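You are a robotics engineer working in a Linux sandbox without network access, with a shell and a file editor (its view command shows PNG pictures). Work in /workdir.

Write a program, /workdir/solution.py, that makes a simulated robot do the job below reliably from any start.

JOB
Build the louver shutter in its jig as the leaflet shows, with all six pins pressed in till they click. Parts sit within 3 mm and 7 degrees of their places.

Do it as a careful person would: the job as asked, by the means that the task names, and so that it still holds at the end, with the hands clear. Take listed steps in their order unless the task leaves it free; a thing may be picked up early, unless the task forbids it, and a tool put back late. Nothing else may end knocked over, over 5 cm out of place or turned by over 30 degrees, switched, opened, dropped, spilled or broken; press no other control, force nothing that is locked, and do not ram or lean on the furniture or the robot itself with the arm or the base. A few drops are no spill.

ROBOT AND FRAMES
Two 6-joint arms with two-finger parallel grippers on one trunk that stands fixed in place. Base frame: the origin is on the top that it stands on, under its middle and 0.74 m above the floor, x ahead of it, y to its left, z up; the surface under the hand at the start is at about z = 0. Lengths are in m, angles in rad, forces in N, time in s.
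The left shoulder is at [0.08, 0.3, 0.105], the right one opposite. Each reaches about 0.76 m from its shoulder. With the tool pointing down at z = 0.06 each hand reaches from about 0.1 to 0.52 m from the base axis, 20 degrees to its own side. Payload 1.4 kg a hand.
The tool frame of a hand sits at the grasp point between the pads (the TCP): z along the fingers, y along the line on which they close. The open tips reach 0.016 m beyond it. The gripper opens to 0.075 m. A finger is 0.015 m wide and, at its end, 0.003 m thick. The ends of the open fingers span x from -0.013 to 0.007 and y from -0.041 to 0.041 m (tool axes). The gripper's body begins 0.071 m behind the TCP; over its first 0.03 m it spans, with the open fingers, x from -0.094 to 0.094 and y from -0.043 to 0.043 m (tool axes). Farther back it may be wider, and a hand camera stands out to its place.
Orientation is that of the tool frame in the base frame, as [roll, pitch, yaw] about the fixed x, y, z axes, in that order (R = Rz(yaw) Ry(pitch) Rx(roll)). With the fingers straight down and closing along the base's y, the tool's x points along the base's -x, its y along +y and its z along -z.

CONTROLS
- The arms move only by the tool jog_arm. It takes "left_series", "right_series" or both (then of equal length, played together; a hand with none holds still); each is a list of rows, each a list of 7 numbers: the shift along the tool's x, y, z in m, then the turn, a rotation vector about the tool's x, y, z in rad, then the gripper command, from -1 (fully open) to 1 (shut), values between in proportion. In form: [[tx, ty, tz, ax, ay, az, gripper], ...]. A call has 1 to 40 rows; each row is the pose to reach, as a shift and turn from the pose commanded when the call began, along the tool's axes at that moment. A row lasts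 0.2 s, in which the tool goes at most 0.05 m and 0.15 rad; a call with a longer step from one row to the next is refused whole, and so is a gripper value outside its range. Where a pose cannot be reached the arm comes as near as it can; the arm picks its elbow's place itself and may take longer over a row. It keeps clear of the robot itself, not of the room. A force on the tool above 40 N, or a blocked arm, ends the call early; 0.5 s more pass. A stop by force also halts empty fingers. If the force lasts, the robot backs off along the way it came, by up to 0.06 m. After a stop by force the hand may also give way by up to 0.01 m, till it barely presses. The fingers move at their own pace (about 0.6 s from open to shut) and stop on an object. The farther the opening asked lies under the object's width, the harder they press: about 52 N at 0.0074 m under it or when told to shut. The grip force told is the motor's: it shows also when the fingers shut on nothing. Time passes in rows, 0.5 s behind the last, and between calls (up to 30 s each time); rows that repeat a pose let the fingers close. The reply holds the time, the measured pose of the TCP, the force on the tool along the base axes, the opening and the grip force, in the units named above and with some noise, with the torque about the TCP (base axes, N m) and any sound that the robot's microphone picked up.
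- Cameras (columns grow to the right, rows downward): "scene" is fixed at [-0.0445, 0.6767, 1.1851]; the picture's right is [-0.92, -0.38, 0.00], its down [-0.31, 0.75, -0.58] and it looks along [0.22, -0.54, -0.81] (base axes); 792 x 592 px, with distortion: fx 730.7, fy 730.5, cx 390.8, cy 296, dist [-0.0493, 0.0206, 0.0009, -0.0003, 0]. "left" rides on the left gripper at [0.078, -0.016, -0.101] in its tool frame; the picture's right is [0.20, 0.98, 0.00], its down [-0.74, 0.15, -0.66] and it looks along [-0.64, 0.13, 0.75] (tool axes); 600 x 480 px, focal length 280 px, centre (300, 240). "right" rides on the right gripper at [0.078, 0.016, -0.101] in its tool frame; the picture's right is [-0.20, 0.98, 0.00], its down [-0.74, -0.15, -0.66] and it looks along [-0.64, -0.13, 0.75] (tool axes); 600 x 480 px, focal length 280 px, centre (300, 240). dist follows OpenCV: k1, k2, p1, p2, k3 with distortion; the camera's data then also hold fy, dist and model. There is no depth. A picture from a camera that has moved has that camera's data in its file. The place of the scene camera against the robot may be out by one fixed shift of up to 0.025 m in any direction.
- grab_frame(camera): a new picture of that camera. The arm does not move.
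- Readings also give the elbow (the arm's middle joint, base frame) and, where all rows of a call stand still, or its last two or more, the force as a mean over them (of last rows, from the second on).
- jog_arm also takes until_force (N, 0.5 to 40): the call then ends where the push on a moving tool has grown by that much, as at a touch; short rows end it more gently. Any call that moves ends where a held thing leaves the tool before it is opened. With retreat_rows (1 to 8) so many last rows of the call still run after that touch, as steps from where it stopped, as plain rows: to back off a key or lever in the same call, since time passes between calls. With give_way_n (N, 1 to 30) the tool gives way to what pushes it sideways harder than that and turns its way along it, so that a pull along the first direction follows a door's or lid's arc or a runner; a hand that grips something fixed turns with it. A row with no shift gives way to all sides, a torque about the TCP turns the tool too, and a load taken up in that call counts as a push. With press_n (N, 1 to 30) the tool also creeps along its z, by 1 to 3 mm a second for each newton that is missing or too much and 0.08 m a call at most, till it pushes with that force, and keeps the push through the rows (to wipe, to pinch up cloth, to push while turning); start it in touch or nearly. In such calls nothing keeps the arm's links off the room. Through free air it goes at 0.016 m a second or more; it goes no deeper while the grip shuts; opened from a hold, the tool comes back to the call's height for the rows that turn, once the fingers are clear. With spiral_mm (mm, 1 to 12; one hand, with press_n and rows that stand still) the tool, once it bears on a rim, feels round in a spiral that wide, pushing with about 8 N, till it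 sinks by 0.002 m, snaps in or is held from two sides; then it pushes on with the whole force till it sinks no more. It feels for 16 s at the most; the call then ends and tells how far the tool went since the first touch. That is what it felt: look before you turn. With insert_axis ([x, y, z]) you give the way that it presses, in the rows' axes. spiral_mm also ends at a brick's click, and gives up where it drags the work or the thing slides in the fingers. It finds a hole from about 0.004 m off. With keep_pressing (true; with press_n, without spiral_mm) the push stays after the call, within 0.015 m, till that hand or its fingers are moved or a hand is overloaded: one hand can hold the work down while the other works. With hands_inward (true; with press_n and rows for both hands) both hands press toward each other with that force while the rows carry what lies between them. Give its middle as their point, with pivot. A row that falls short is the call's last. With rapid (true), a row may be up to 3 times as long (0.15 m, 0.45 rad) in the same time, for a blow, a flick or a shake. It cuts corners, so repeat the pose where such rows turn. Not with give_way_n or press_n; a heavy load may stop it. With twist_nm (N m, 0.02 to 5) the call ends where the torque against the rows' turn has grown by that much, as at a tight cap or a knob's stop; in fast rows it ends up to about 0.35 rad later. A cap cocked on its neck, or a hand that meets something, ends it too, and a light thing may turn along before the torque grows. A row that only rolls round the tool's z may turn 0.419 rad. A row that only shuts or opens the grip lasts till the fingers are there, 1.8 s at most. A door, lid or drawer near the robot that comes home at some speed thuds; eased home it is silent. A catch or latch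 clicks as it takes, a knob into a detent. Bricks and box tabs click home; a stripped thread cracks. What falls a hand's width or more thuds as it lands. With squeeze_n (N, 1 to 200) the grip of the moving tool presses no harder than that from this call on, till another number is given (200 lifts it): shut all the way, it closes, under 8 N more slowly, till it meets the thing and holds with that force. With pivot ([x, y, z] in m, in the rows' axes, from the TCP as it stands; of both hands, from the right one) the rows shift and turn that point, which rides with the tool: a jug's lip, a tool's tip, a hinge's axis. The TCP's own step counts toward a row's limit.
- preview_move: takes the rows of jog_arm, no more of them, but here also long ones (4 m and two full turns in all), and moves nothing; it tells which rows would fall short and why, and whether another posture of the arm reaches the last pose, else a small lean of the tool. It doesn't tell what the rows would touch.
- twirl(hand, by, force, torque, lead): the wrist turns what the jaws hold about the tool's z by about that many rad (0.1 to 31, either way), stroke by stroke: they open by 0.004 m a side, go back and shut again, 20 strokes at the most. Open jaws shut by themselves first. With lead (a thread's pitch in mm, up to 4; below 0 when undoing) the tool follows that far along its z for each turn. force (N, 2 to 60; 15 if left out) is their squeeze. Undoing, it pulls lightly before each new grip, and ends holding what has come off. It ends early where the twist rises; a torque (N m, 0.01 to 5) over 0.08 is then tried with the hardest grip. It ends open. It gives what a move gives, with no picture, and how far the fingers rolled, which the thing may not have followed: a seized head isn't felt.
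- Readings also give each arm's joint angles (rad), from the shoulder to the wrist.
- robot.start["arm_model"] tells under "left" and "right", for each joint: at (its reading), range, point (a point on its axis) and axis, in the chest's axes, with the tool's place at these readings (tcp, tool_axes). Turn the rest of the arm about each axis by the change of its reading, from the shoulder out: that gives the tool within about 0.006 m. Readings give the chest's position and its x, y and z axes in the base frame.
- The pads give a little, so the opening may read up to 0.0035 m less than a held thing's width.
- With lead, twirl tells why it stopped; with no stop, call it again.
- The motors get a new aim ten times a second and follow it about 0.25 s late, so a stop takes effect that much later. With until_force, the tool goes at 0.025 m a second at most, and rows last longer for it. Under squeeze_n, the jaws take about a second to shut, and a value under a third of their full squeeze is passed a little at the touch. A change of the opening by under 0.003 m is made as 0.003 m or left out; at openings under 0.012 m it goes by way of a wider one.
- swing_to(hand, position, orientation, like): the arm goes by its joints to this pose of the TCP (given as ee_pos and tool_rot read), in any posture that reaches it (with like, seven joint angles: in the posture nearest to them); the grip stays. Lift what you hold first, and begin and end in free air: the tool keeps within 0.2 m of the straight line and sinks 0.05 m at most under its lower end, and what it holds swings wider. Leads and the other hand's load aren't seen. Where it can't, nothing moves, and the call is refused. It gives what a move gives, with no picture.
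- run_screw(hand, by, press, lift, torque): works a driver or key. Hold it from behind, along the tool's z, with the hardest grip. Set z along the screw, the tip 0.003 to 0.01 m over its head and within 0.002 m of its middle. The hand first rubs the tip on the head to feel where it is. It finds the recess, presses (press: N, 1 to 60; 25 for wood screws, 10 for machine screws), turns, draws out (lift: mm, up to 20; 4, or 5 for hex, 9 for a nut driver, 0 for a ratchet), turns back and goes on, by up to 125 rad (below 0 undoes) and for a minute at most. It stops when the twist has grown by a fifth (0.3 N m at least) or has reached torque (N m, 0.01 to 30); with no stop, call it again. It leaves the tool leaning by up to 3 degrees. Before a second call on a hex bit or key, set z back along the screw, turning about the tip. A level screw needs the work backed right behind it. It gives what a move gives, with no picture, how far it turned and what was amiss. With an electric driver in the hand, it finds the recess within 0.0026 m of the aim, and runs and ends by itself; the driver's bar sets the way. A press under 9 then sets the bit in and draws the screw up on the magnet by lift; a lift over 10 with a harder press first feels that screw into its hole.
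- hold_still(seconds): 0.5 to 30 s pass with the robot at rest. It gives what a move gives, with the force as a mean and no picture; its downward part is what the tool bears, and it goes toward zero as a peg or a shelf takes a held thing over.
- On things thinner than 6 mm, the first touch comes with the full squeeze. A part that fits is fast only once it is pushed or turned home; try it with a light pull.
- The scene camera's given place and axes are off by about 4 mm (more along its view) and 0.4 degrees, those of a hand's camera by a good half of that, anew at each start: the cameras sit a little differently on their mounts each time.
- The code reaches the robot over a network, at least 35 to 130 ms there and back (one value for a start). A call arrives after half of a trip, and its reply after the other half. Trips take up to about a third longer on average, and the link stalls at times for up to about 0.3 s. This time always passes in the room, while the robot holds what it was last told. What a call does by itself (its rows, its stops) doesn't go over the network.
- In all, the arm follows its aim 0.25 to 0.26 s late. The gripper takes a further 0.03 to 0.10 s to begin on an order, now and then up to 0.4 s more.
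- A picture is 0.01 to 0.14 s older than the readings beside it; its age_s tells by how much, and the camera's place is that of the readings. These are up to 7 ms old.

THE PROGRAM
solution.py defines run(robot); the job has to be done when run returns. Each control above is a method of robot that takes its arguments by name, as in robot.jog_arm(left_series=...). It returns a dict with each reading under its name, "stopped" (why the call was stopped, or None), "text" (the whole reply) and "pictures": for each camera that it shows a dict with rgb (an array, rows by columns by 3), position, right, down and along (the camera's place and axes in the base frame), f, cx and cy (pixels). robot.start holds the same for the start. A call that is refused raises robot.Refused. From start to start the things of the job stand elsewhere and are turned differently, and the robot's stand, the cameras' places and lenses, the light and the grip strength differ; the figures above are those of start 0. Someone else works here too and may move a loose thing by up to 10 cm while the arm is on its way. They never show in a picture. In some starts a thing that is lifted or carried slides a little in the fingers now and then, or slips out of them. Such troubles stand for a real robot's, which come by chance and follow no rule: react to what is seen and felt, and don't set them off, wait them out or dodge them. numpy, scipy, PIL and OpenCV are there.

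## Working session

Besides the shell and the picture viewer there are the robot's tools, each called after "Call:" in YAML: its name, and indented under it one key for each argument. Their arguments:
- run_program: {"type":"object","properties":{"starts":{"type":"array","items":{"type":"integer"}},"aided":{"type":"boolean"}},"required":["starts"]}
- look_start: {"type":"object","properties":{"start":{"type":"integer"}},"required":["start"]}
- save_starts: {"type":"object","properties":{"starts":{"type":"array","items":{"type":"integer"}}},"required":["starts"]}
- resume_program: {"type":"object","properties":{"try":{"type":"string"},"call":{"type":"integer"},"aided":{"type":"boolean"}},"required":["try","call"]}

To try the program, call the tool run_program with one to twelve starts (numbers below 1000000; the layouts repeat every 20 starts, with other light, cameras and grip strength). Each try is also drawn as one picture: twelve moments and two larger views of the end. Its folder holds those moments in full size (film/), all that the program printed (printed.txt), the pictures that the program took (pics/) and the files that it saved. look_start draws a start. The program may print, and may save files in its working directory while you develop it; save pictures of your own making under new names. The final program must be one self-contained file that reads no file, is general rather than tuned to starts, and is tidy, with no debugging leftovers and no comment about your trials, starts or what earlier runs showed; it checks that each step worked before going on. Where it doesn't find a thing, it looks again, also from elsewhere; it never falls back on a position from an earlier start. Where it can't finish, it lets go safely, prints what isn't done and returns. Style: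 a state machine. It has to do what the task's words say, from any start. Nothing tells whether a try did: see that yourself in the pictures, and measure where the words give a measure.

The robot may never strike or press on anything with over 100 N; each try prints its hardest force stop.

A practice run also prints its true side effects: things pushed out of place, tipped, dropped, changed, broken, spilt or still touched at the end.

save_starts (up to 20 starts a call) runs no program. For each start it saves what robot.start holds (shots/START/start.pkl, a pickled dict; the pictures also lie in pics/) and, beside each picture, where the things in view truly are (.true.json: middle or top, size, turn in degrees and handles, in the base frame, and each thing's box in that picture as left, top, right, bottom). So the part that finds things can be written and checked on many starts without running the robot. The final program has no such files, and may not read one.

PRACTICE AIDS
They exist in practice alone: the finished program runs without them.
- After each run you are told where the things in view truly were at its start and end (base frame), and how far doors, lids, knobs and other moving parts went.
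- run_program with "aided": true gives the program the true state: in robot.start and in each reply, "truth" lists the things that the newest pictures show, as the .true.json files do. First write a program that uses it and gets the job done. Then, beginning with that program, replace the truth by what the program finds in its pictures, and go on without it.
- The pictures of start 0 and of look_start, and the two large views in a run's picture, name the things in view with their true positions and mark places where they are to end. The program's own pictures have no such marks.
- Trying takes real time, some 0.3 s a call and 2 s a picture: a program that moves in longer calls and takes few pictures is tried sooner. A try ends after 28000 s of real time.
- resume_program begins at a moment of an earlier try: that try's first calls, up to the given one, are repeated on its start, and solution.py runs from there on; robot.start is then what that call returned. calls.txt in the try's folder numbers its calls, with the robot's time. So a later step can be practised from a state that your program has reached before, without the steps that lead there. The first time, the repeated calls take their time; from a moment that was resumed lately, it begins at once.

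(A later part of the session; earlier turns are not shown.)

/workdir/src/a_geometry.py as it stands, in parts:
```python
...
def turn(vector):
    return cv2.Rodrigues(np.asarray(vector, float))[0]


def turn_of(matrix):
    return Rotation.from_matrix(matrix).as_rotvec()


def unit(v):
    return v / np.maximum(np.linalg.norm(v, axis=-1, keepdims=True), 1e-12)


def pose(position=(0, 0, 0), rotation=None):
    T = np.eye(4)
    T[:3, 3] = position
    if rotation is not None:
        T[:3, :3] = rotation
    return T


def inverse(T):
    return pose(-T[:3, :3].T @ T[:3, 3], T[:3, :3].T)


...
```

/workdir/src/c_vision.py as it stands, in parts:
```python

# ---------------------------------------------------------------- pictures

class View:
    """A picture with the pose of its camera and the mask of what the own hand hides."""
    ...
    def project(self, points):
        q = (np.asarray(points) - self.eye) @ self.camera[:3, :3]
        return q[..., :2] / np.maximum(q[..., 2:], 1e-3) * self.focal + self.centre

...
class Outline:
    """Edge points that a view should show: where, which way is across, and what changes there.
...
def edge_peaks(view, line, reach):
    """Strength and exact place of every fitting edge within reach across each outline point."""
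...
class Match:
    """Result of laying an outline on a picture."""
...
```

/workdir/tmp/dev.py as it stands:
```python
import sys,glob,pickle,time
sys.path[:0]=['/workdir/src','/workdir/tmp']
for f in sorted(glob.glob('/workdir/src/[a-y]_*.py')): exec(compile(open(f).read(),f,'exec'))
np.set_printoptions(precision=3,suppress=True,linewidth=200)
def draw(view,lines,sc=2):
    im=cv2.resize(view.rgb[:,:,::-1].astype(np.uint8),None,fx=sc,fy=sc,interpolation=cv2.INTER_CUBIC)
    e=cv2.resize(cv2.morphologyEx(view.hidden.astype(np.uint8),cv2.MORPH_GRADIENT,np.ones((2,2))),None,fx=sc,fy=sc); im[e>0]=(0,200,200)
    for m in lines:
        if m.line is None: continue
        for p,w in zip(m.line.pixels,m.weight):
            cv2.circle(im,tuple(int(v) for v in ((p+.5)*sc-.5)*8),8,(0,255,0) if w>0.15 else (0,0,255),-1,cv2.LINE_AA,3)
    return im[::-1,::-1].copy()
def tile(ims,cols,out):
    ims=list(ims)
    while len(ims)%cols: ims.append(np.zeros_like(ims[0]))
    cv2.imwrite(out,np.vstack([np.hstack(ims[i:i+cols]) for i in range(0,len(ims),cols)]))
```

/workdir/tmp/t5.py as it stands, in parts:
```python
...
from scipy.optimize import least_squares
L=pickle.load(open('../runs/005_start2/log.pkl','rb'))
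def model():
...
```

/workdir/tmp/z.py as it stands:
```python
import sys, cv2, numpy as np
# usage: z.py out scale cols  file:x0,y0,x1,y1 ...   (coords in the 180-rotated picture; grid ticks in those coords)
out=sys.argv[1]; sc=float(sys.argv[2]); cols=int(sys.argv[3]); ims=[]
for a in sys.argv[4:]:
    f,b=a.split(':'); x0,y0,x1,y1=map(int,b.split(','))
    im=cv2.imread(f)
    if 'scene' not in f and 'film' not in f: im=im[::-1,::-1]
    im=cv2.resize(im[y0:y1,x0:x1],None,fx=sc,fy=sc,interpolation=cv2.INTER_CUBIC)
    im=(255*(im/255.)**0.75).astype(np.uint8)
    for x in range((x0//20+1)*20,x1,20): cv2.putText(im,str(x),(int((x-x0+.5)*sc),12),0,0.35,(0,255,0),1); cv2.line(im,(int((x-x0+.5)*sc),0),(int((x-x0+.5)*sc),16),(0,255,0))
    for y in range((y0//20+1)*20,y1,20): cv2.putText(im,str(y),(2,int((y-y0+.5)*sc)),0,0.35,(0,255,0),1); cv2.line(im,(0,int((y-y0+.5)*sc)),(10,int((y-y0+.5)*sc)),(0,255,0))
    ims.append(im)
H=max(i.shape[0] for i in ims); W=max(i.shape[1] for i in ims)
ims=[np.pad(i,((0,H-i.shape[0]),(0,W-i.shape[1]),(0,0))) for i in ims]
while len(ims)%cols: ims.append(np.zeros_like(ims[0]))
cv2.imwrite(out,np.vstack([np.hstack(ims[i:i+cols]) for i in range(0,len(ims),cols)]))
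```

View /workdir/tmp/a.png

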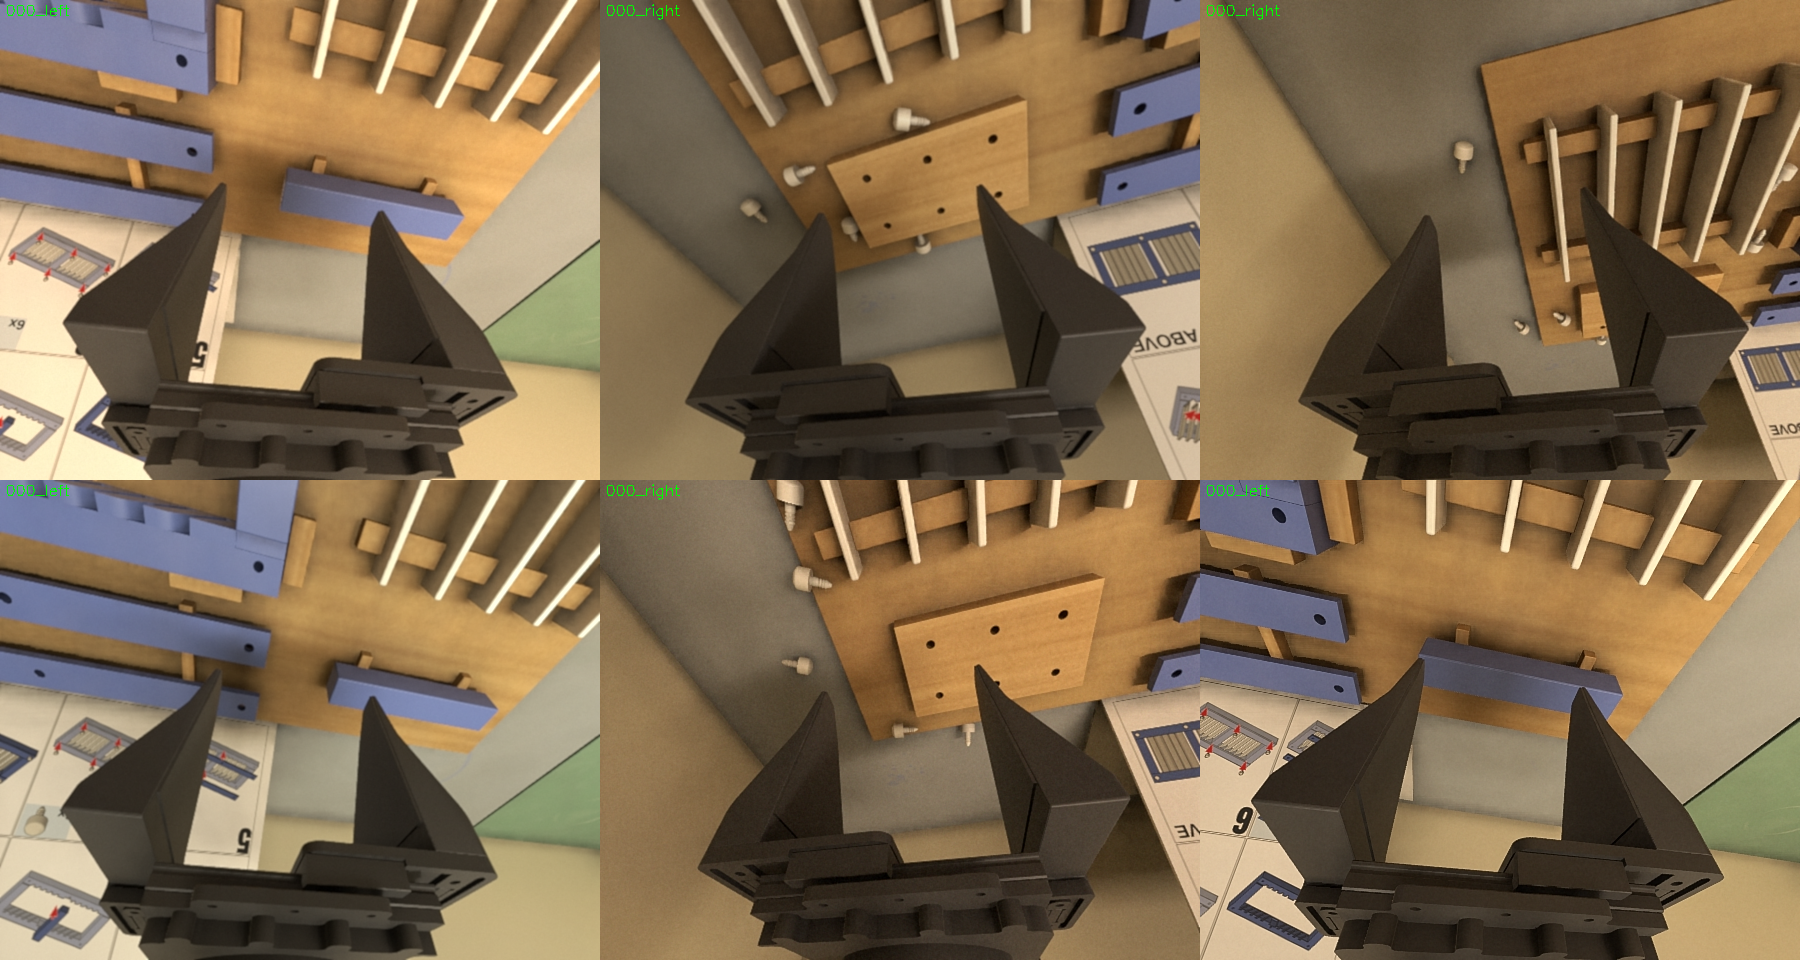

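```bash
cd /workdir; python - <<'E'
import pickle
L=pickle.load(open('runs/005_start2/log.pkl','rb'))
for i,(tag,h,rows,r,g) in enumerate(L):
    if tag!='A': print(i,tag,h,rows[0][-1],r[h+'_opening'],r[h+'_grasp_force'],g is not None)
print(L[50][3]['text'])
E
ls runs/005_start2/pics/*.png | tail -22 | tr '\n' ' '; python tmp/z.py tmp/a.png 4 2 shots/2/pics/000_left.png:360,150,560,320 shots/2/pics/000_left.png:100,130,300,300
```

```text
49 C left -1 0.075 0.1 True
50 C left -0.5 0.056 0.0 True
51 C left 0 0.038 0.0 True
52 C left 0.25 0.0279 0.1 True
53 C left 0.6 0.015 0.1 True
54 C left 0.85 0.0061 0.0 True
55 C left 1 0.0 44.0 True
56 C left -1 0.0749 0.0 False
57 C right -1 0.075 0.1 True
58 C right -0.5 0.056 0.1 True
59 C right 0 0.038 0.0 True
60 C right 0.25 0.0279 0.0 True
61 C right 0.6 0.015 0.1 True
62 C right 0.85 0.0061 0.1 True
63 C right 1 0.0 44.0 True
64 C right 0.6 0.015 0.0 False
65 B right 0.6 0.015 0.1 True
66 B right 0.6 0.015 0.1 True
67 B right 0.6 0.015 0.1 True
68 B right 0.6 0.015 0.1 True
69 B right 0.6 0.015 0.1 True
t: 51.1
left_ee_pos: [0.3295, 0.1449, 0.0996]
left_tool_rot: [3.142, -0.007, -3.14]
left_wrist_force: [3.6, -0.3, -0.2]
left_mean force: [3.87, -1.49, 0.88]
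left_wrist_torque: [-0.05, 0.02, -0.02]
left_opening: 0.056
left_grasp_force: 0.0
left_joint angles: [0.457, 0.305, 0.0, 1.574, 1.267, 1.567, 0.459]
left_elbow: [0.1491, 0.2561, 0.357]
right_ee_pos: [0.3998, -0.2978, 0.1307]
right_tool_rot: [3.135, 0.009, -3.133]
right_wrist_force: [0.7, -0.3, 0.3]
right_mean force: [-0.18, 0.18, 0.1]
right_wrist_torque: [0.0, 0.01, 0.0]
right_opening: 0.075
right_grasp_force: 0.1
right_joint angles: [0.003, 0.435, 0.0, 1.271, 1.429, 1.564, -0.005]
right_elbow: [0.1908, -0.2991, 0.345]
left joints allow a turn about the tool's z of: [2.618, -1.571]
chest position: [0.0001, 0.0001, 0.1051]
chest axes: [[1.0, 0.0, 0.0], [0.0, 1.0, 0.0], [0.0, 0.0, 1.0]]
runs/005_start2/pics/103_left.png runs/005_start2/pics/105_left.png runs/005_start2/pics/107_left.png runs/005_start2/pics/110_left.png runs/005_start2/pics/112_left.png runs/005_start2/pics/114_left.png runs/005_start2/pics/116_left.png runs/005_start2/pics/119_left.png runs/005_start2/pics/121_left.png runs/005_start2/pics/123_left.png runs/005_start2/pics/129_right.png runs/005_start2/pics/131_right.png runs/005_start2/pics/134_right.png runs/005_start2/pics/136_right.png runs/005_start2/pics/138_right.png runs/005_start2/pics/140_right.png runs/005_start2/pics/143_right.png runs/005_start2/pics/150_left.png runs/005_start2/pics/153_left.png runs/005_start2/pics/156_left.png runs/005_start2/pics/160_left.png runs/005_start2/pics/163_left.png 
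```

View /workdir/tmp/a.png

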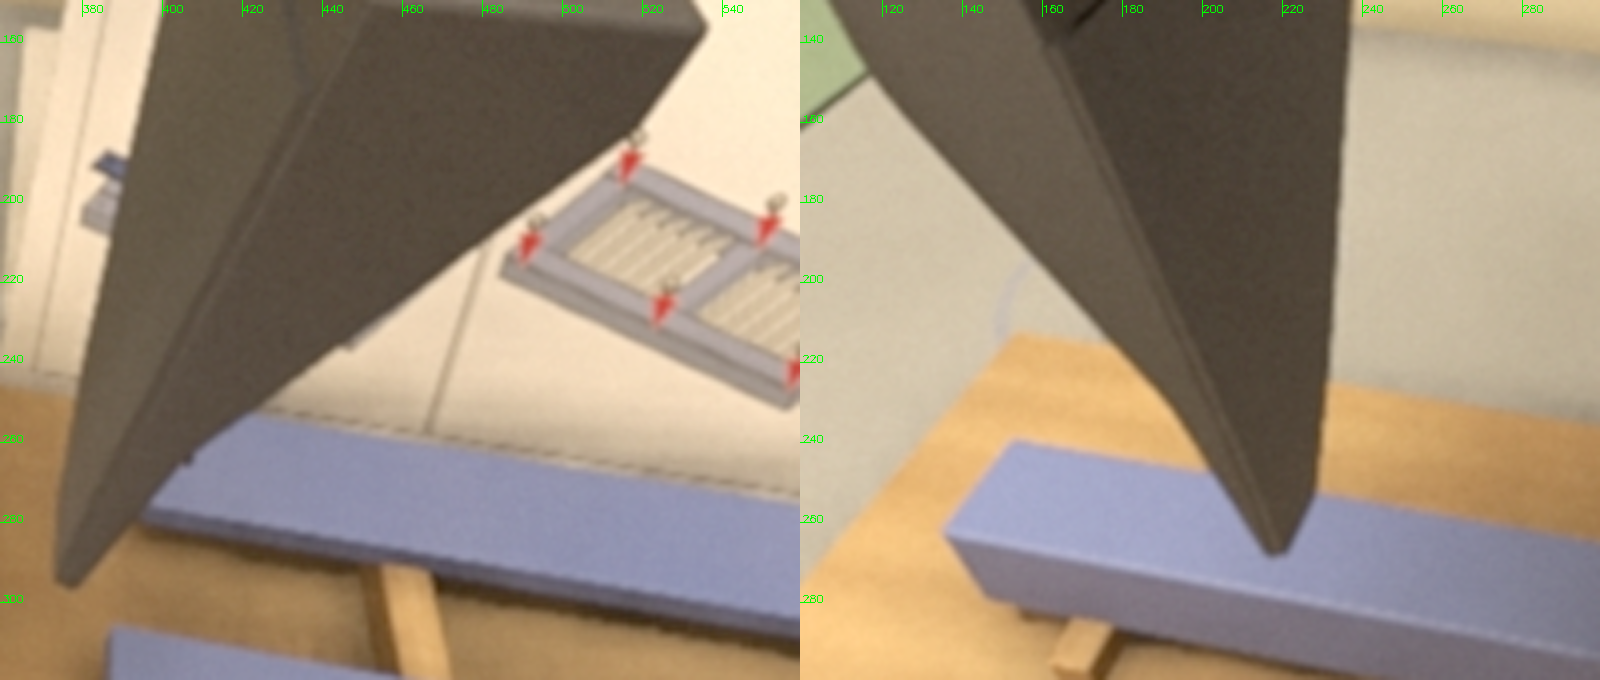

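```bash
cd /workdir/tmp; cat > g1.py <<'E'
from dev import *
from scipy.optimize import least_squares
def cam_in_tool(pic,r,h):
    T=pose(r[h+'_ee_pos'],Rotation.from_euler('xyz',r[h+'_tool_rot']).as_matrix())
    C=pose(pic['position'],Rotation.from_matrix(np.c_[pic['right'],pic['down'],pic['along']]).as_matrix())
    return inverse(T)@C
items=[]
for s in range(20):
    st=pickle.load(open(f'../shots/{s}/start.pkl','rb'))
    for h in ('left','right'): items.append(((s,h),st['pictures'][h],cam_in_tool(st['pictures'][h],st,h),st[h+'_opening']))
for h in ('left','right'):
    a=np.array([np.r_[i[2][:3,3]*1e3,turn_of(i[2][:3,:3])/DEG,i[1]['f']] for i in items if i[0][1]==h]); print(h,a.mean(0),a.std(0))
L=pickle.load(open('../runs/005_start2/log.pkl','rb'))
for i in list(range(49,55))+list(range(57,63)):
    tag,h,rows,r,g=L[i]; items.append(((2,h),g['pictures'][h],cam_in_tool(g['pictures'][h],r,h),r[h+'_opening']))
keys=sorted({i[0] for i in items})
P=np.array([[7,24,-50],[7,6.7,-14],[7,2.8,13.5],[7,0,13.5],[-8,0,14],[-28.6,0,-12],[-54,0,-35.6],[7,0,-30]],float)
free=[(0,1,5),(1,1,2),(1,2,3),(2,1,1),(2,2,2),(3,2,2),(4,0,3),(4,2,2),(5,0,5),(5,2,3),(6,0,5),(5,1,1),(6,1,2),(7,1,1),(0,0,2),(1,0,1)]
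def model(x):
    Q=P.copy()
    for (i,j,s),v in zip(free,x): Q[i,j]+=v
    return Q
def segs(Q,o,camy):
    out=[]
    for s in (-1,1):
        W=Q*[1,s,1]+[0,s*o*500,0]
        inside=s*camy*1e3<o*500-3
        for a,b in ([(0,1),(1,2),(2,3),(3,4),(4,5),(5,6)] if inside else [(0,1),(1,2),(2,3),(3,7)] if s*camy*1e3>o*500+2 else [(0,1),(1,2),(2,3)]):
            if o<0.03 and a in (4,5): continue
            n=max(2,int(np.linalg.norm(P[a]-P[b])/2.5)); f=((np.arange(n)+1)/(n+1))[:,None]
            inner=np.array([0,s*(o*500+3),-20])
            p=W[a]+f*(W[b]-W[a]); out.append(np.stack([p,np.tile(unit(W[b]-W[a]),(n,1)),inner-p],1))
    out=np.concatenate(out); return out[:,0]*MM,out[:,1],unit(out[:,2])
x=np.zeros(len(free)+6*len(keys))
def cam(x,key,C):
    k=len(free)+6*keys.index(key); d=x[k:k+6]; return pose(C[:3,3]+d[:3]*MM,turn(d[3:]*DEG)@C[:3,:3])
views=[View(i[1],i[2]) for i in items]
for it,reach in enumerate((14,10,5,3)):
    obs=[]
    for (key,pic,C,o),v in zip(items,views):
        v.camera=cam(x,key,C); p,d,inw=segs(model(x),o,C[1,3]); line=Outline(v,p,d,inw); line.brighter[:]=1
        S,off=edge_peaks(v,line,reach); k=(S*np.exp(-0.5*(off/(reach))**2)).argmax(1); r=np.arange(len(k))
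        obs.append((line.pixels+off[r,k][:,None]*line.normals,line.normals,S[r,k]))
    def res(x):
        Q=model(x); out=[x[:len(free)]/[f[2] for f in free],(x[len(free):].reshape(-1,6)/[2,2,2,.25,.25,.25]).ravel()]
        for (key,pic,C,o),v,(px,n,S) in zip(items,views,obs):
            v.camera=cam(x,key,C); out.append(np.sum((v.project(segs(Q,o,C[1,3])[0])-px)*n,1)*S)
        return np.concatenate(out)
    for _ in range(3):
        r0=res(x); n0=len(x); J=np.zeros((len(r0),n0))
        for j in range(len(free)): e=x.copy(); e[j]+=1e-3; J[:,j]=(res(e)-r0)/1e-3
        owner=np.r_[np.full(len(free),-1),np.repeat(np.arange(len(keys)),6),np.concatenate([np.full(len(o[2]),keys.index(i[0])) for i,o in zip(items,obs)])]
        for j in range(6):
            e=x.copy(); e[len(free)+j::6]+=1e-3; dr=(res(e)-r0)/1e-3; rows=np.flatnonzero(owner>=0); J[rows,len(free)+6*owner[rows]+j]=dr[rows]
        w=1/(1+(r0/(reach/6))**2); w[:n0]=0.5
        x-=np.linalg.solve(J.T@(J*w[:,None]),J.T@(w*r0))
    print(np.median(np.abs(res(x)[len(x):])))
print(model(x)); d=x[len(free):].reshape(-1,6); print(d.mean(0),d.std(0)); print(d[[keys.index((2,'left')),keys.index((2,'right'))]])
for h in ('left','right'): print(h,d[[k[1]==h for k in keys]].mean(0))
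ims=[]
for j in (4,5,12,43,44,51):
    (key,pic,C,o),v=items[j],views[j]; v.camera=cam(x,key,C); line=Outline(v,*segs(model(x),o,C[1,3])); ims.append(draw(v,[Match(line=line,weight=obs[j][2])],2)[220:640,160:1040])
tile(ims,2,'a.png')
E
python g1.py
```

```text
left [  78.174  -16.154 -101.313  -34.357  -27.98    74.694  279.8  ] [0.176 0.161 0.155 0.065 0.065 0.061 0.   ]
right [ 78.356  16.168 -99.941 -29.526 -36.23   96.836 279.8  ] [0.303 0.334 0.133 0.081 0.054 0.063 0.   ]
0.14322042490166909
0.09833966746589734
0.0777192674239251
0.06965224553169955
[[  7.107  23.268 -50.   ]
 [  7.082   7.513 -12.059]
 [  7.      2.725  15.041]
 [  7.      0.     14.789]
 [ -4.488   0.     14.908]
 [-19.679   0.274  -2.203]
 [-50.132   2.44  -35.6  ]
 [  7.      1.318 -30.   ]]
[ 0.962 -0.197 -0.22  -0.045  0.025  0.007] [2.075 1.285 1.835 0.124 0.121 0.122]
[[ 0.059 -0.276  0.446  0.061 -0.002  0.397]
 [ 0.042 -0.048  1.025 -0.178 -0.146 -0.089]]
left [ 1.387 -0.528  0.572 -0.05   0.057  0.063]
right [ 0.537  0.134 -1.011 -0.039 -0.007 -0.049]
```

View /workdir/tmp/a.png

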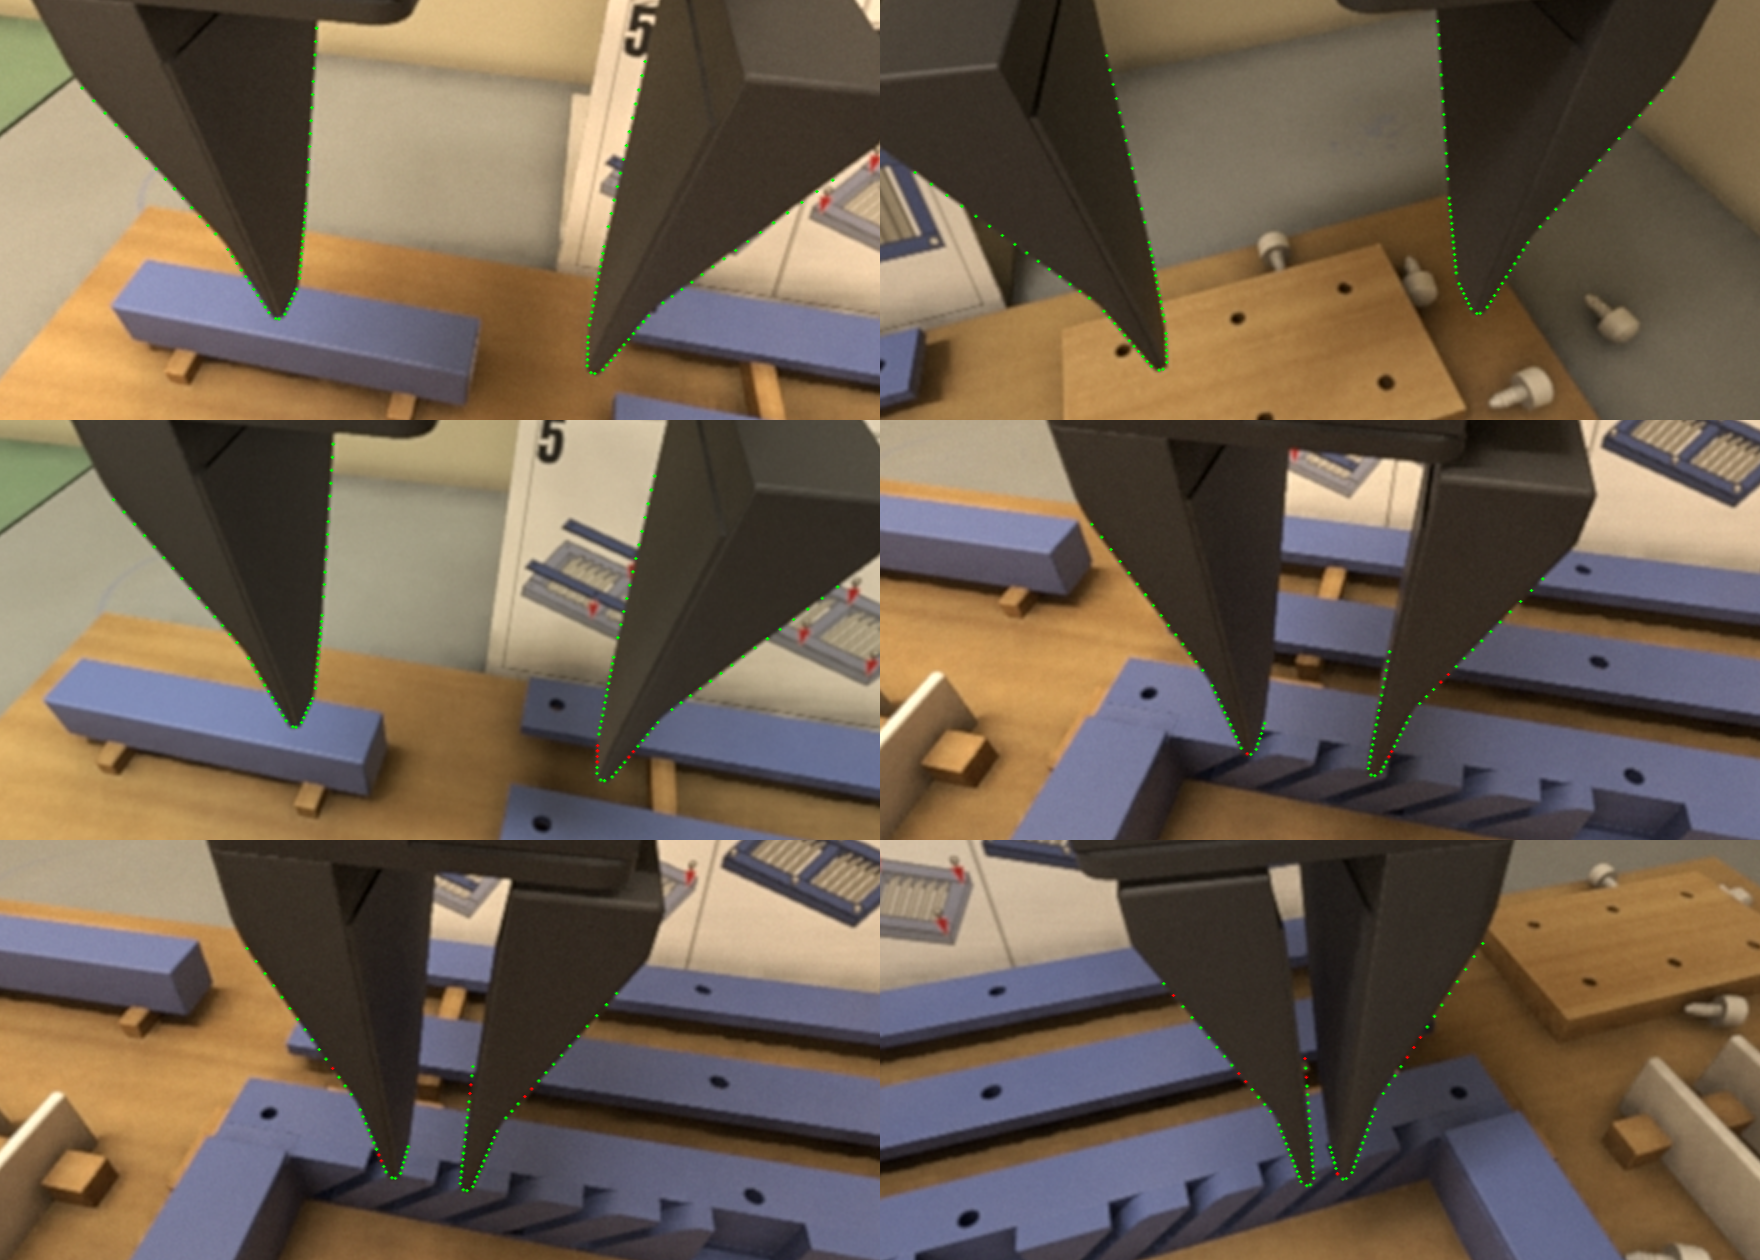

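```bash
cd /workdir/tmp; cat > g2.py <<'E'
from dev import *
D,V=pickle.load(open('ba.pkl','rb'))
print(len(V))
ys=np.arange(60,160,0.0625); zs=np.arange(46,8,-0.0625)
Yg,Zg=np.meshgrid(ys,zs); P=np.stack([np.full_like(Yg,67.9),Yg,Zg],-1)*MM
sc=[]
for i,(h,v) in enumerate(V):
    c=np.array([[67.9,110,26]])*MM; px=v.project(c)[0]; d=c[0]-v.eye
    if 30<px[0]<570 and 20<px[1]<190 and d[0]>0.03: sc.append((d[0]/np.linalg.norm(d)**3,i,(d*1e3).round()))
sc.sort(key=lambda a:-a[0]); print([(s[1],s[2]) for s in sc[:40:4]])
ims=[]
for s in (sc[0],sc[len(sc)//2],sc[-8]):
    v=V[s[1]][1]; px=v.project(P).astype(np.float32)
    im=cv2.remap(v.rgb[:,:,::-1],px[...,0],px[...,1],cv2.INTER_CUBIC); im=np.clip(255*(np.maximum(im,0)/160)**0.7,0,255).astype(np.uint8)
    for y in range(60,160,10): cv2.line(im,((y-60)*16,0),((y-60)*16,20),(0,255,0)); cv2.putText(im,str(y),((y-60)*16,32),0,0.5,(0,255,0))
    for z in range(10,46,5): cv2.line(im,(0,(46-z)*16),(20,(46-z)*16),(0,255,0)); cv2.putText(im,str(z),(22,(46-z)*16),0,0.5,(0,255,0))
    for L in (128.54,104.05,79.56):
        for k in np.arange(0,28,2): cv2.circle(im,(int((L+k-60)*16),int((46-40.7+k)*16)),2,(0,0,255),-1); cv2.circle(im,(int((L+k-8.5-60)*16),int((46-40.7+k)*16)),2,(0,255,255),-1)
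    ims.append(im)
tile(ims[:2],1,'a.png')
E
python g2.py
```

```text
47
[(25, array([  82.,   29., -173.])), (39, array([  82., -122., -182.]))]Traceback (most recent call last):
  File "/workdir/tmp/g2.py", line 12, in <module>
    for s in (sc[0],sc[len(sc)//2],sc[-8]):
                                   ~~^^^^
IndexError: list index out of range
```

View /workdir/tmp/a.png

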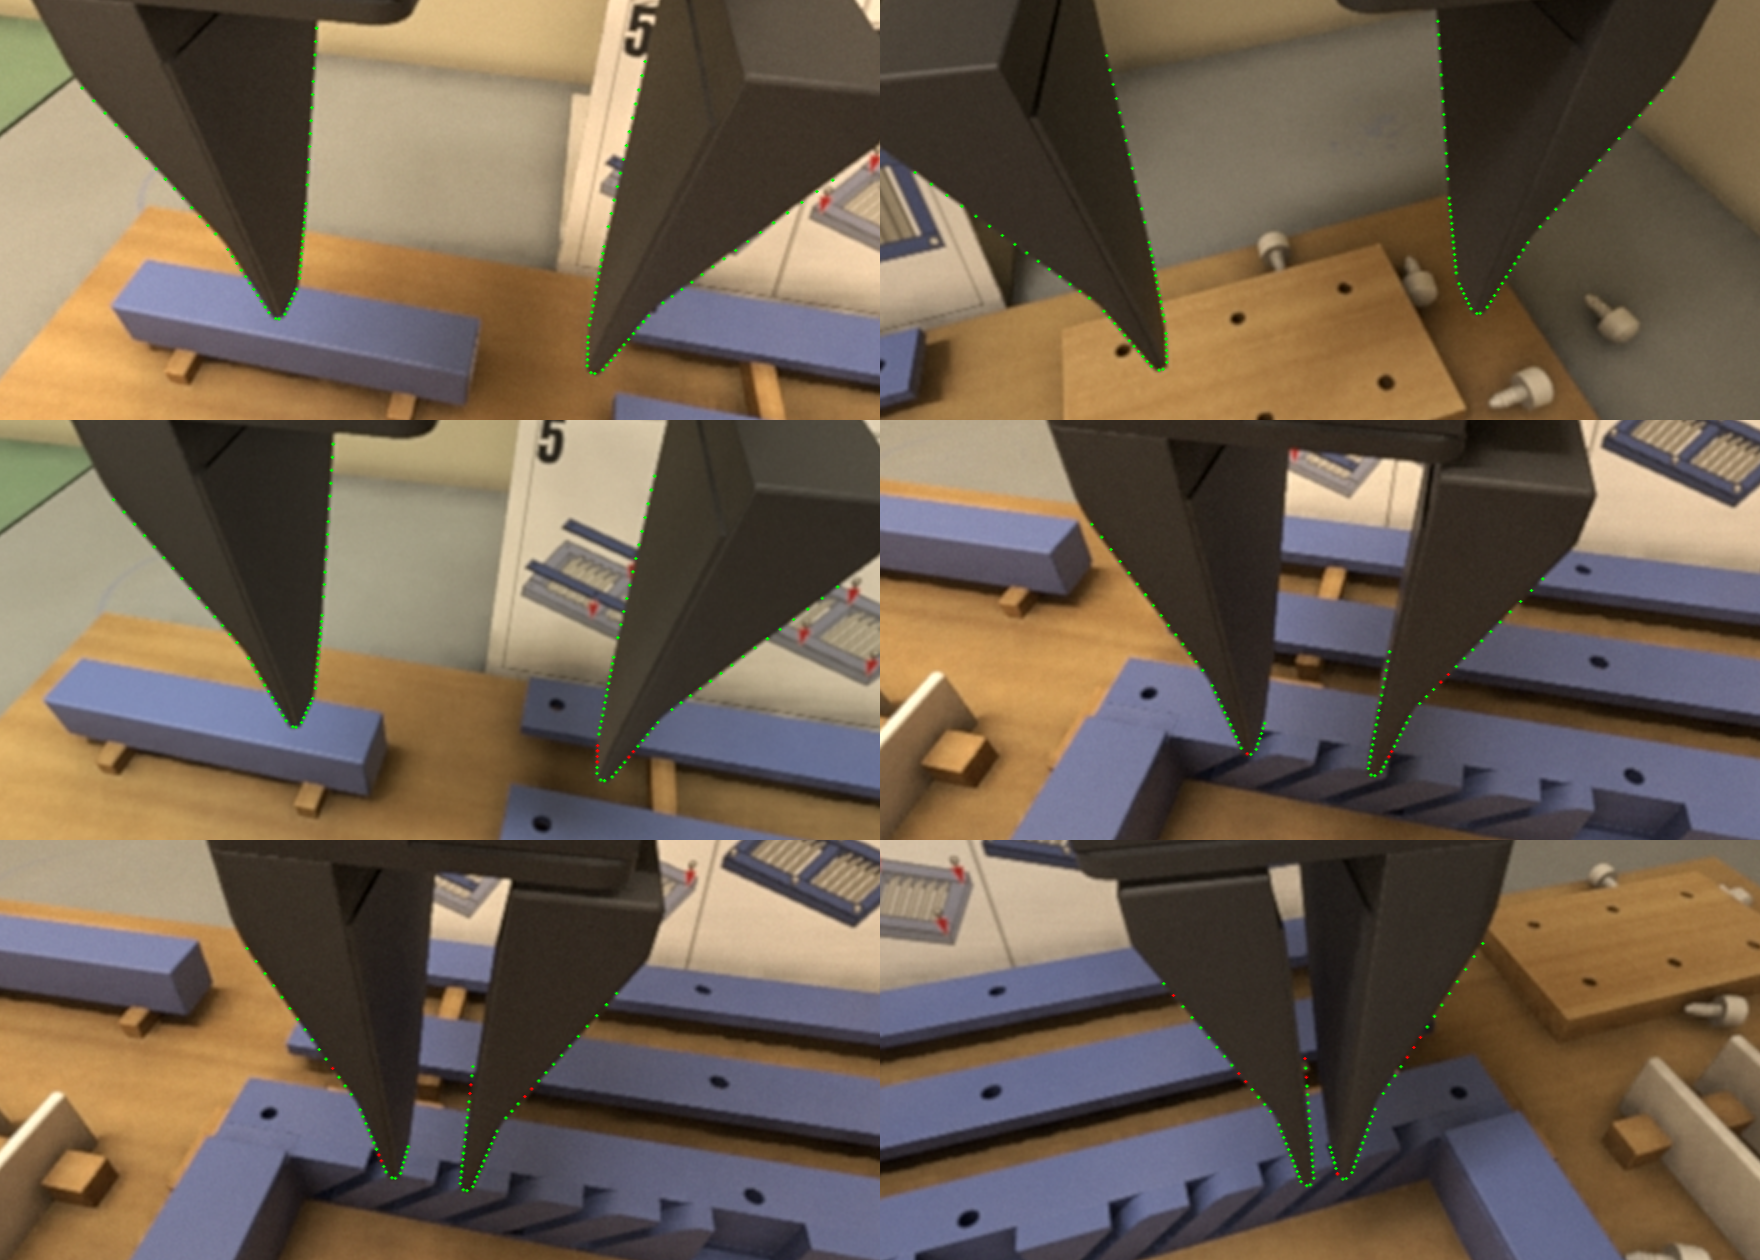

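```bash
cd /workdir/tmp; python - <<'E'
s=open('g2.py').read()
s=s.replace("if 30<px[0]<570 and 20<px[1]<190 and d[0]>0.03","if 30<px[0]<570 and 20<px[1]<330 and d[0]>0.03 and v.rgb[int(px[1]),int(px[0]),2]>1.15*v.rgb[int(px[1]),int(px[0]),0]")
s=s.replace("for s in (sc[0],sc[len(sc)//2],sc[-8]):","for s in sc[:3]:").replace("sc[:40:4]","sc").replace("ims[:2]","ims")
open('g2.py','w').write(s)
E
python g2.py
```

```text
47
[]Traceback (most recent call last):
  File "/workdir/tmp/g2.py", line 20, in <module>
    tile(ims,1,'a.png')
    ~~~~^^^^^^^^^^^^^^^
  File "/workdir/tmp/dev.py", line 16, in tile
    cv2.imwrite(out,np.vstack([np.hstack(ims[i:i+cols]) for i in range(0,len(ims),cols)]))
                    ~~~~~~~~~^^^^^^^^^^^^^^^^^^^^^^^^^^^^^^^^^^^^^^^^^^^^^^^^^^^^^^^^^^^^
    return _nx.concatenate(arrs, 0, dtype=dtype, casting=casting)
           ~~~~~~~~~~~~~~~^^^^^^^^^^^^^^^^^^^^^^^^^^^^^^^^^^^^^^^
ValueError: need at least one array to concatenate
```

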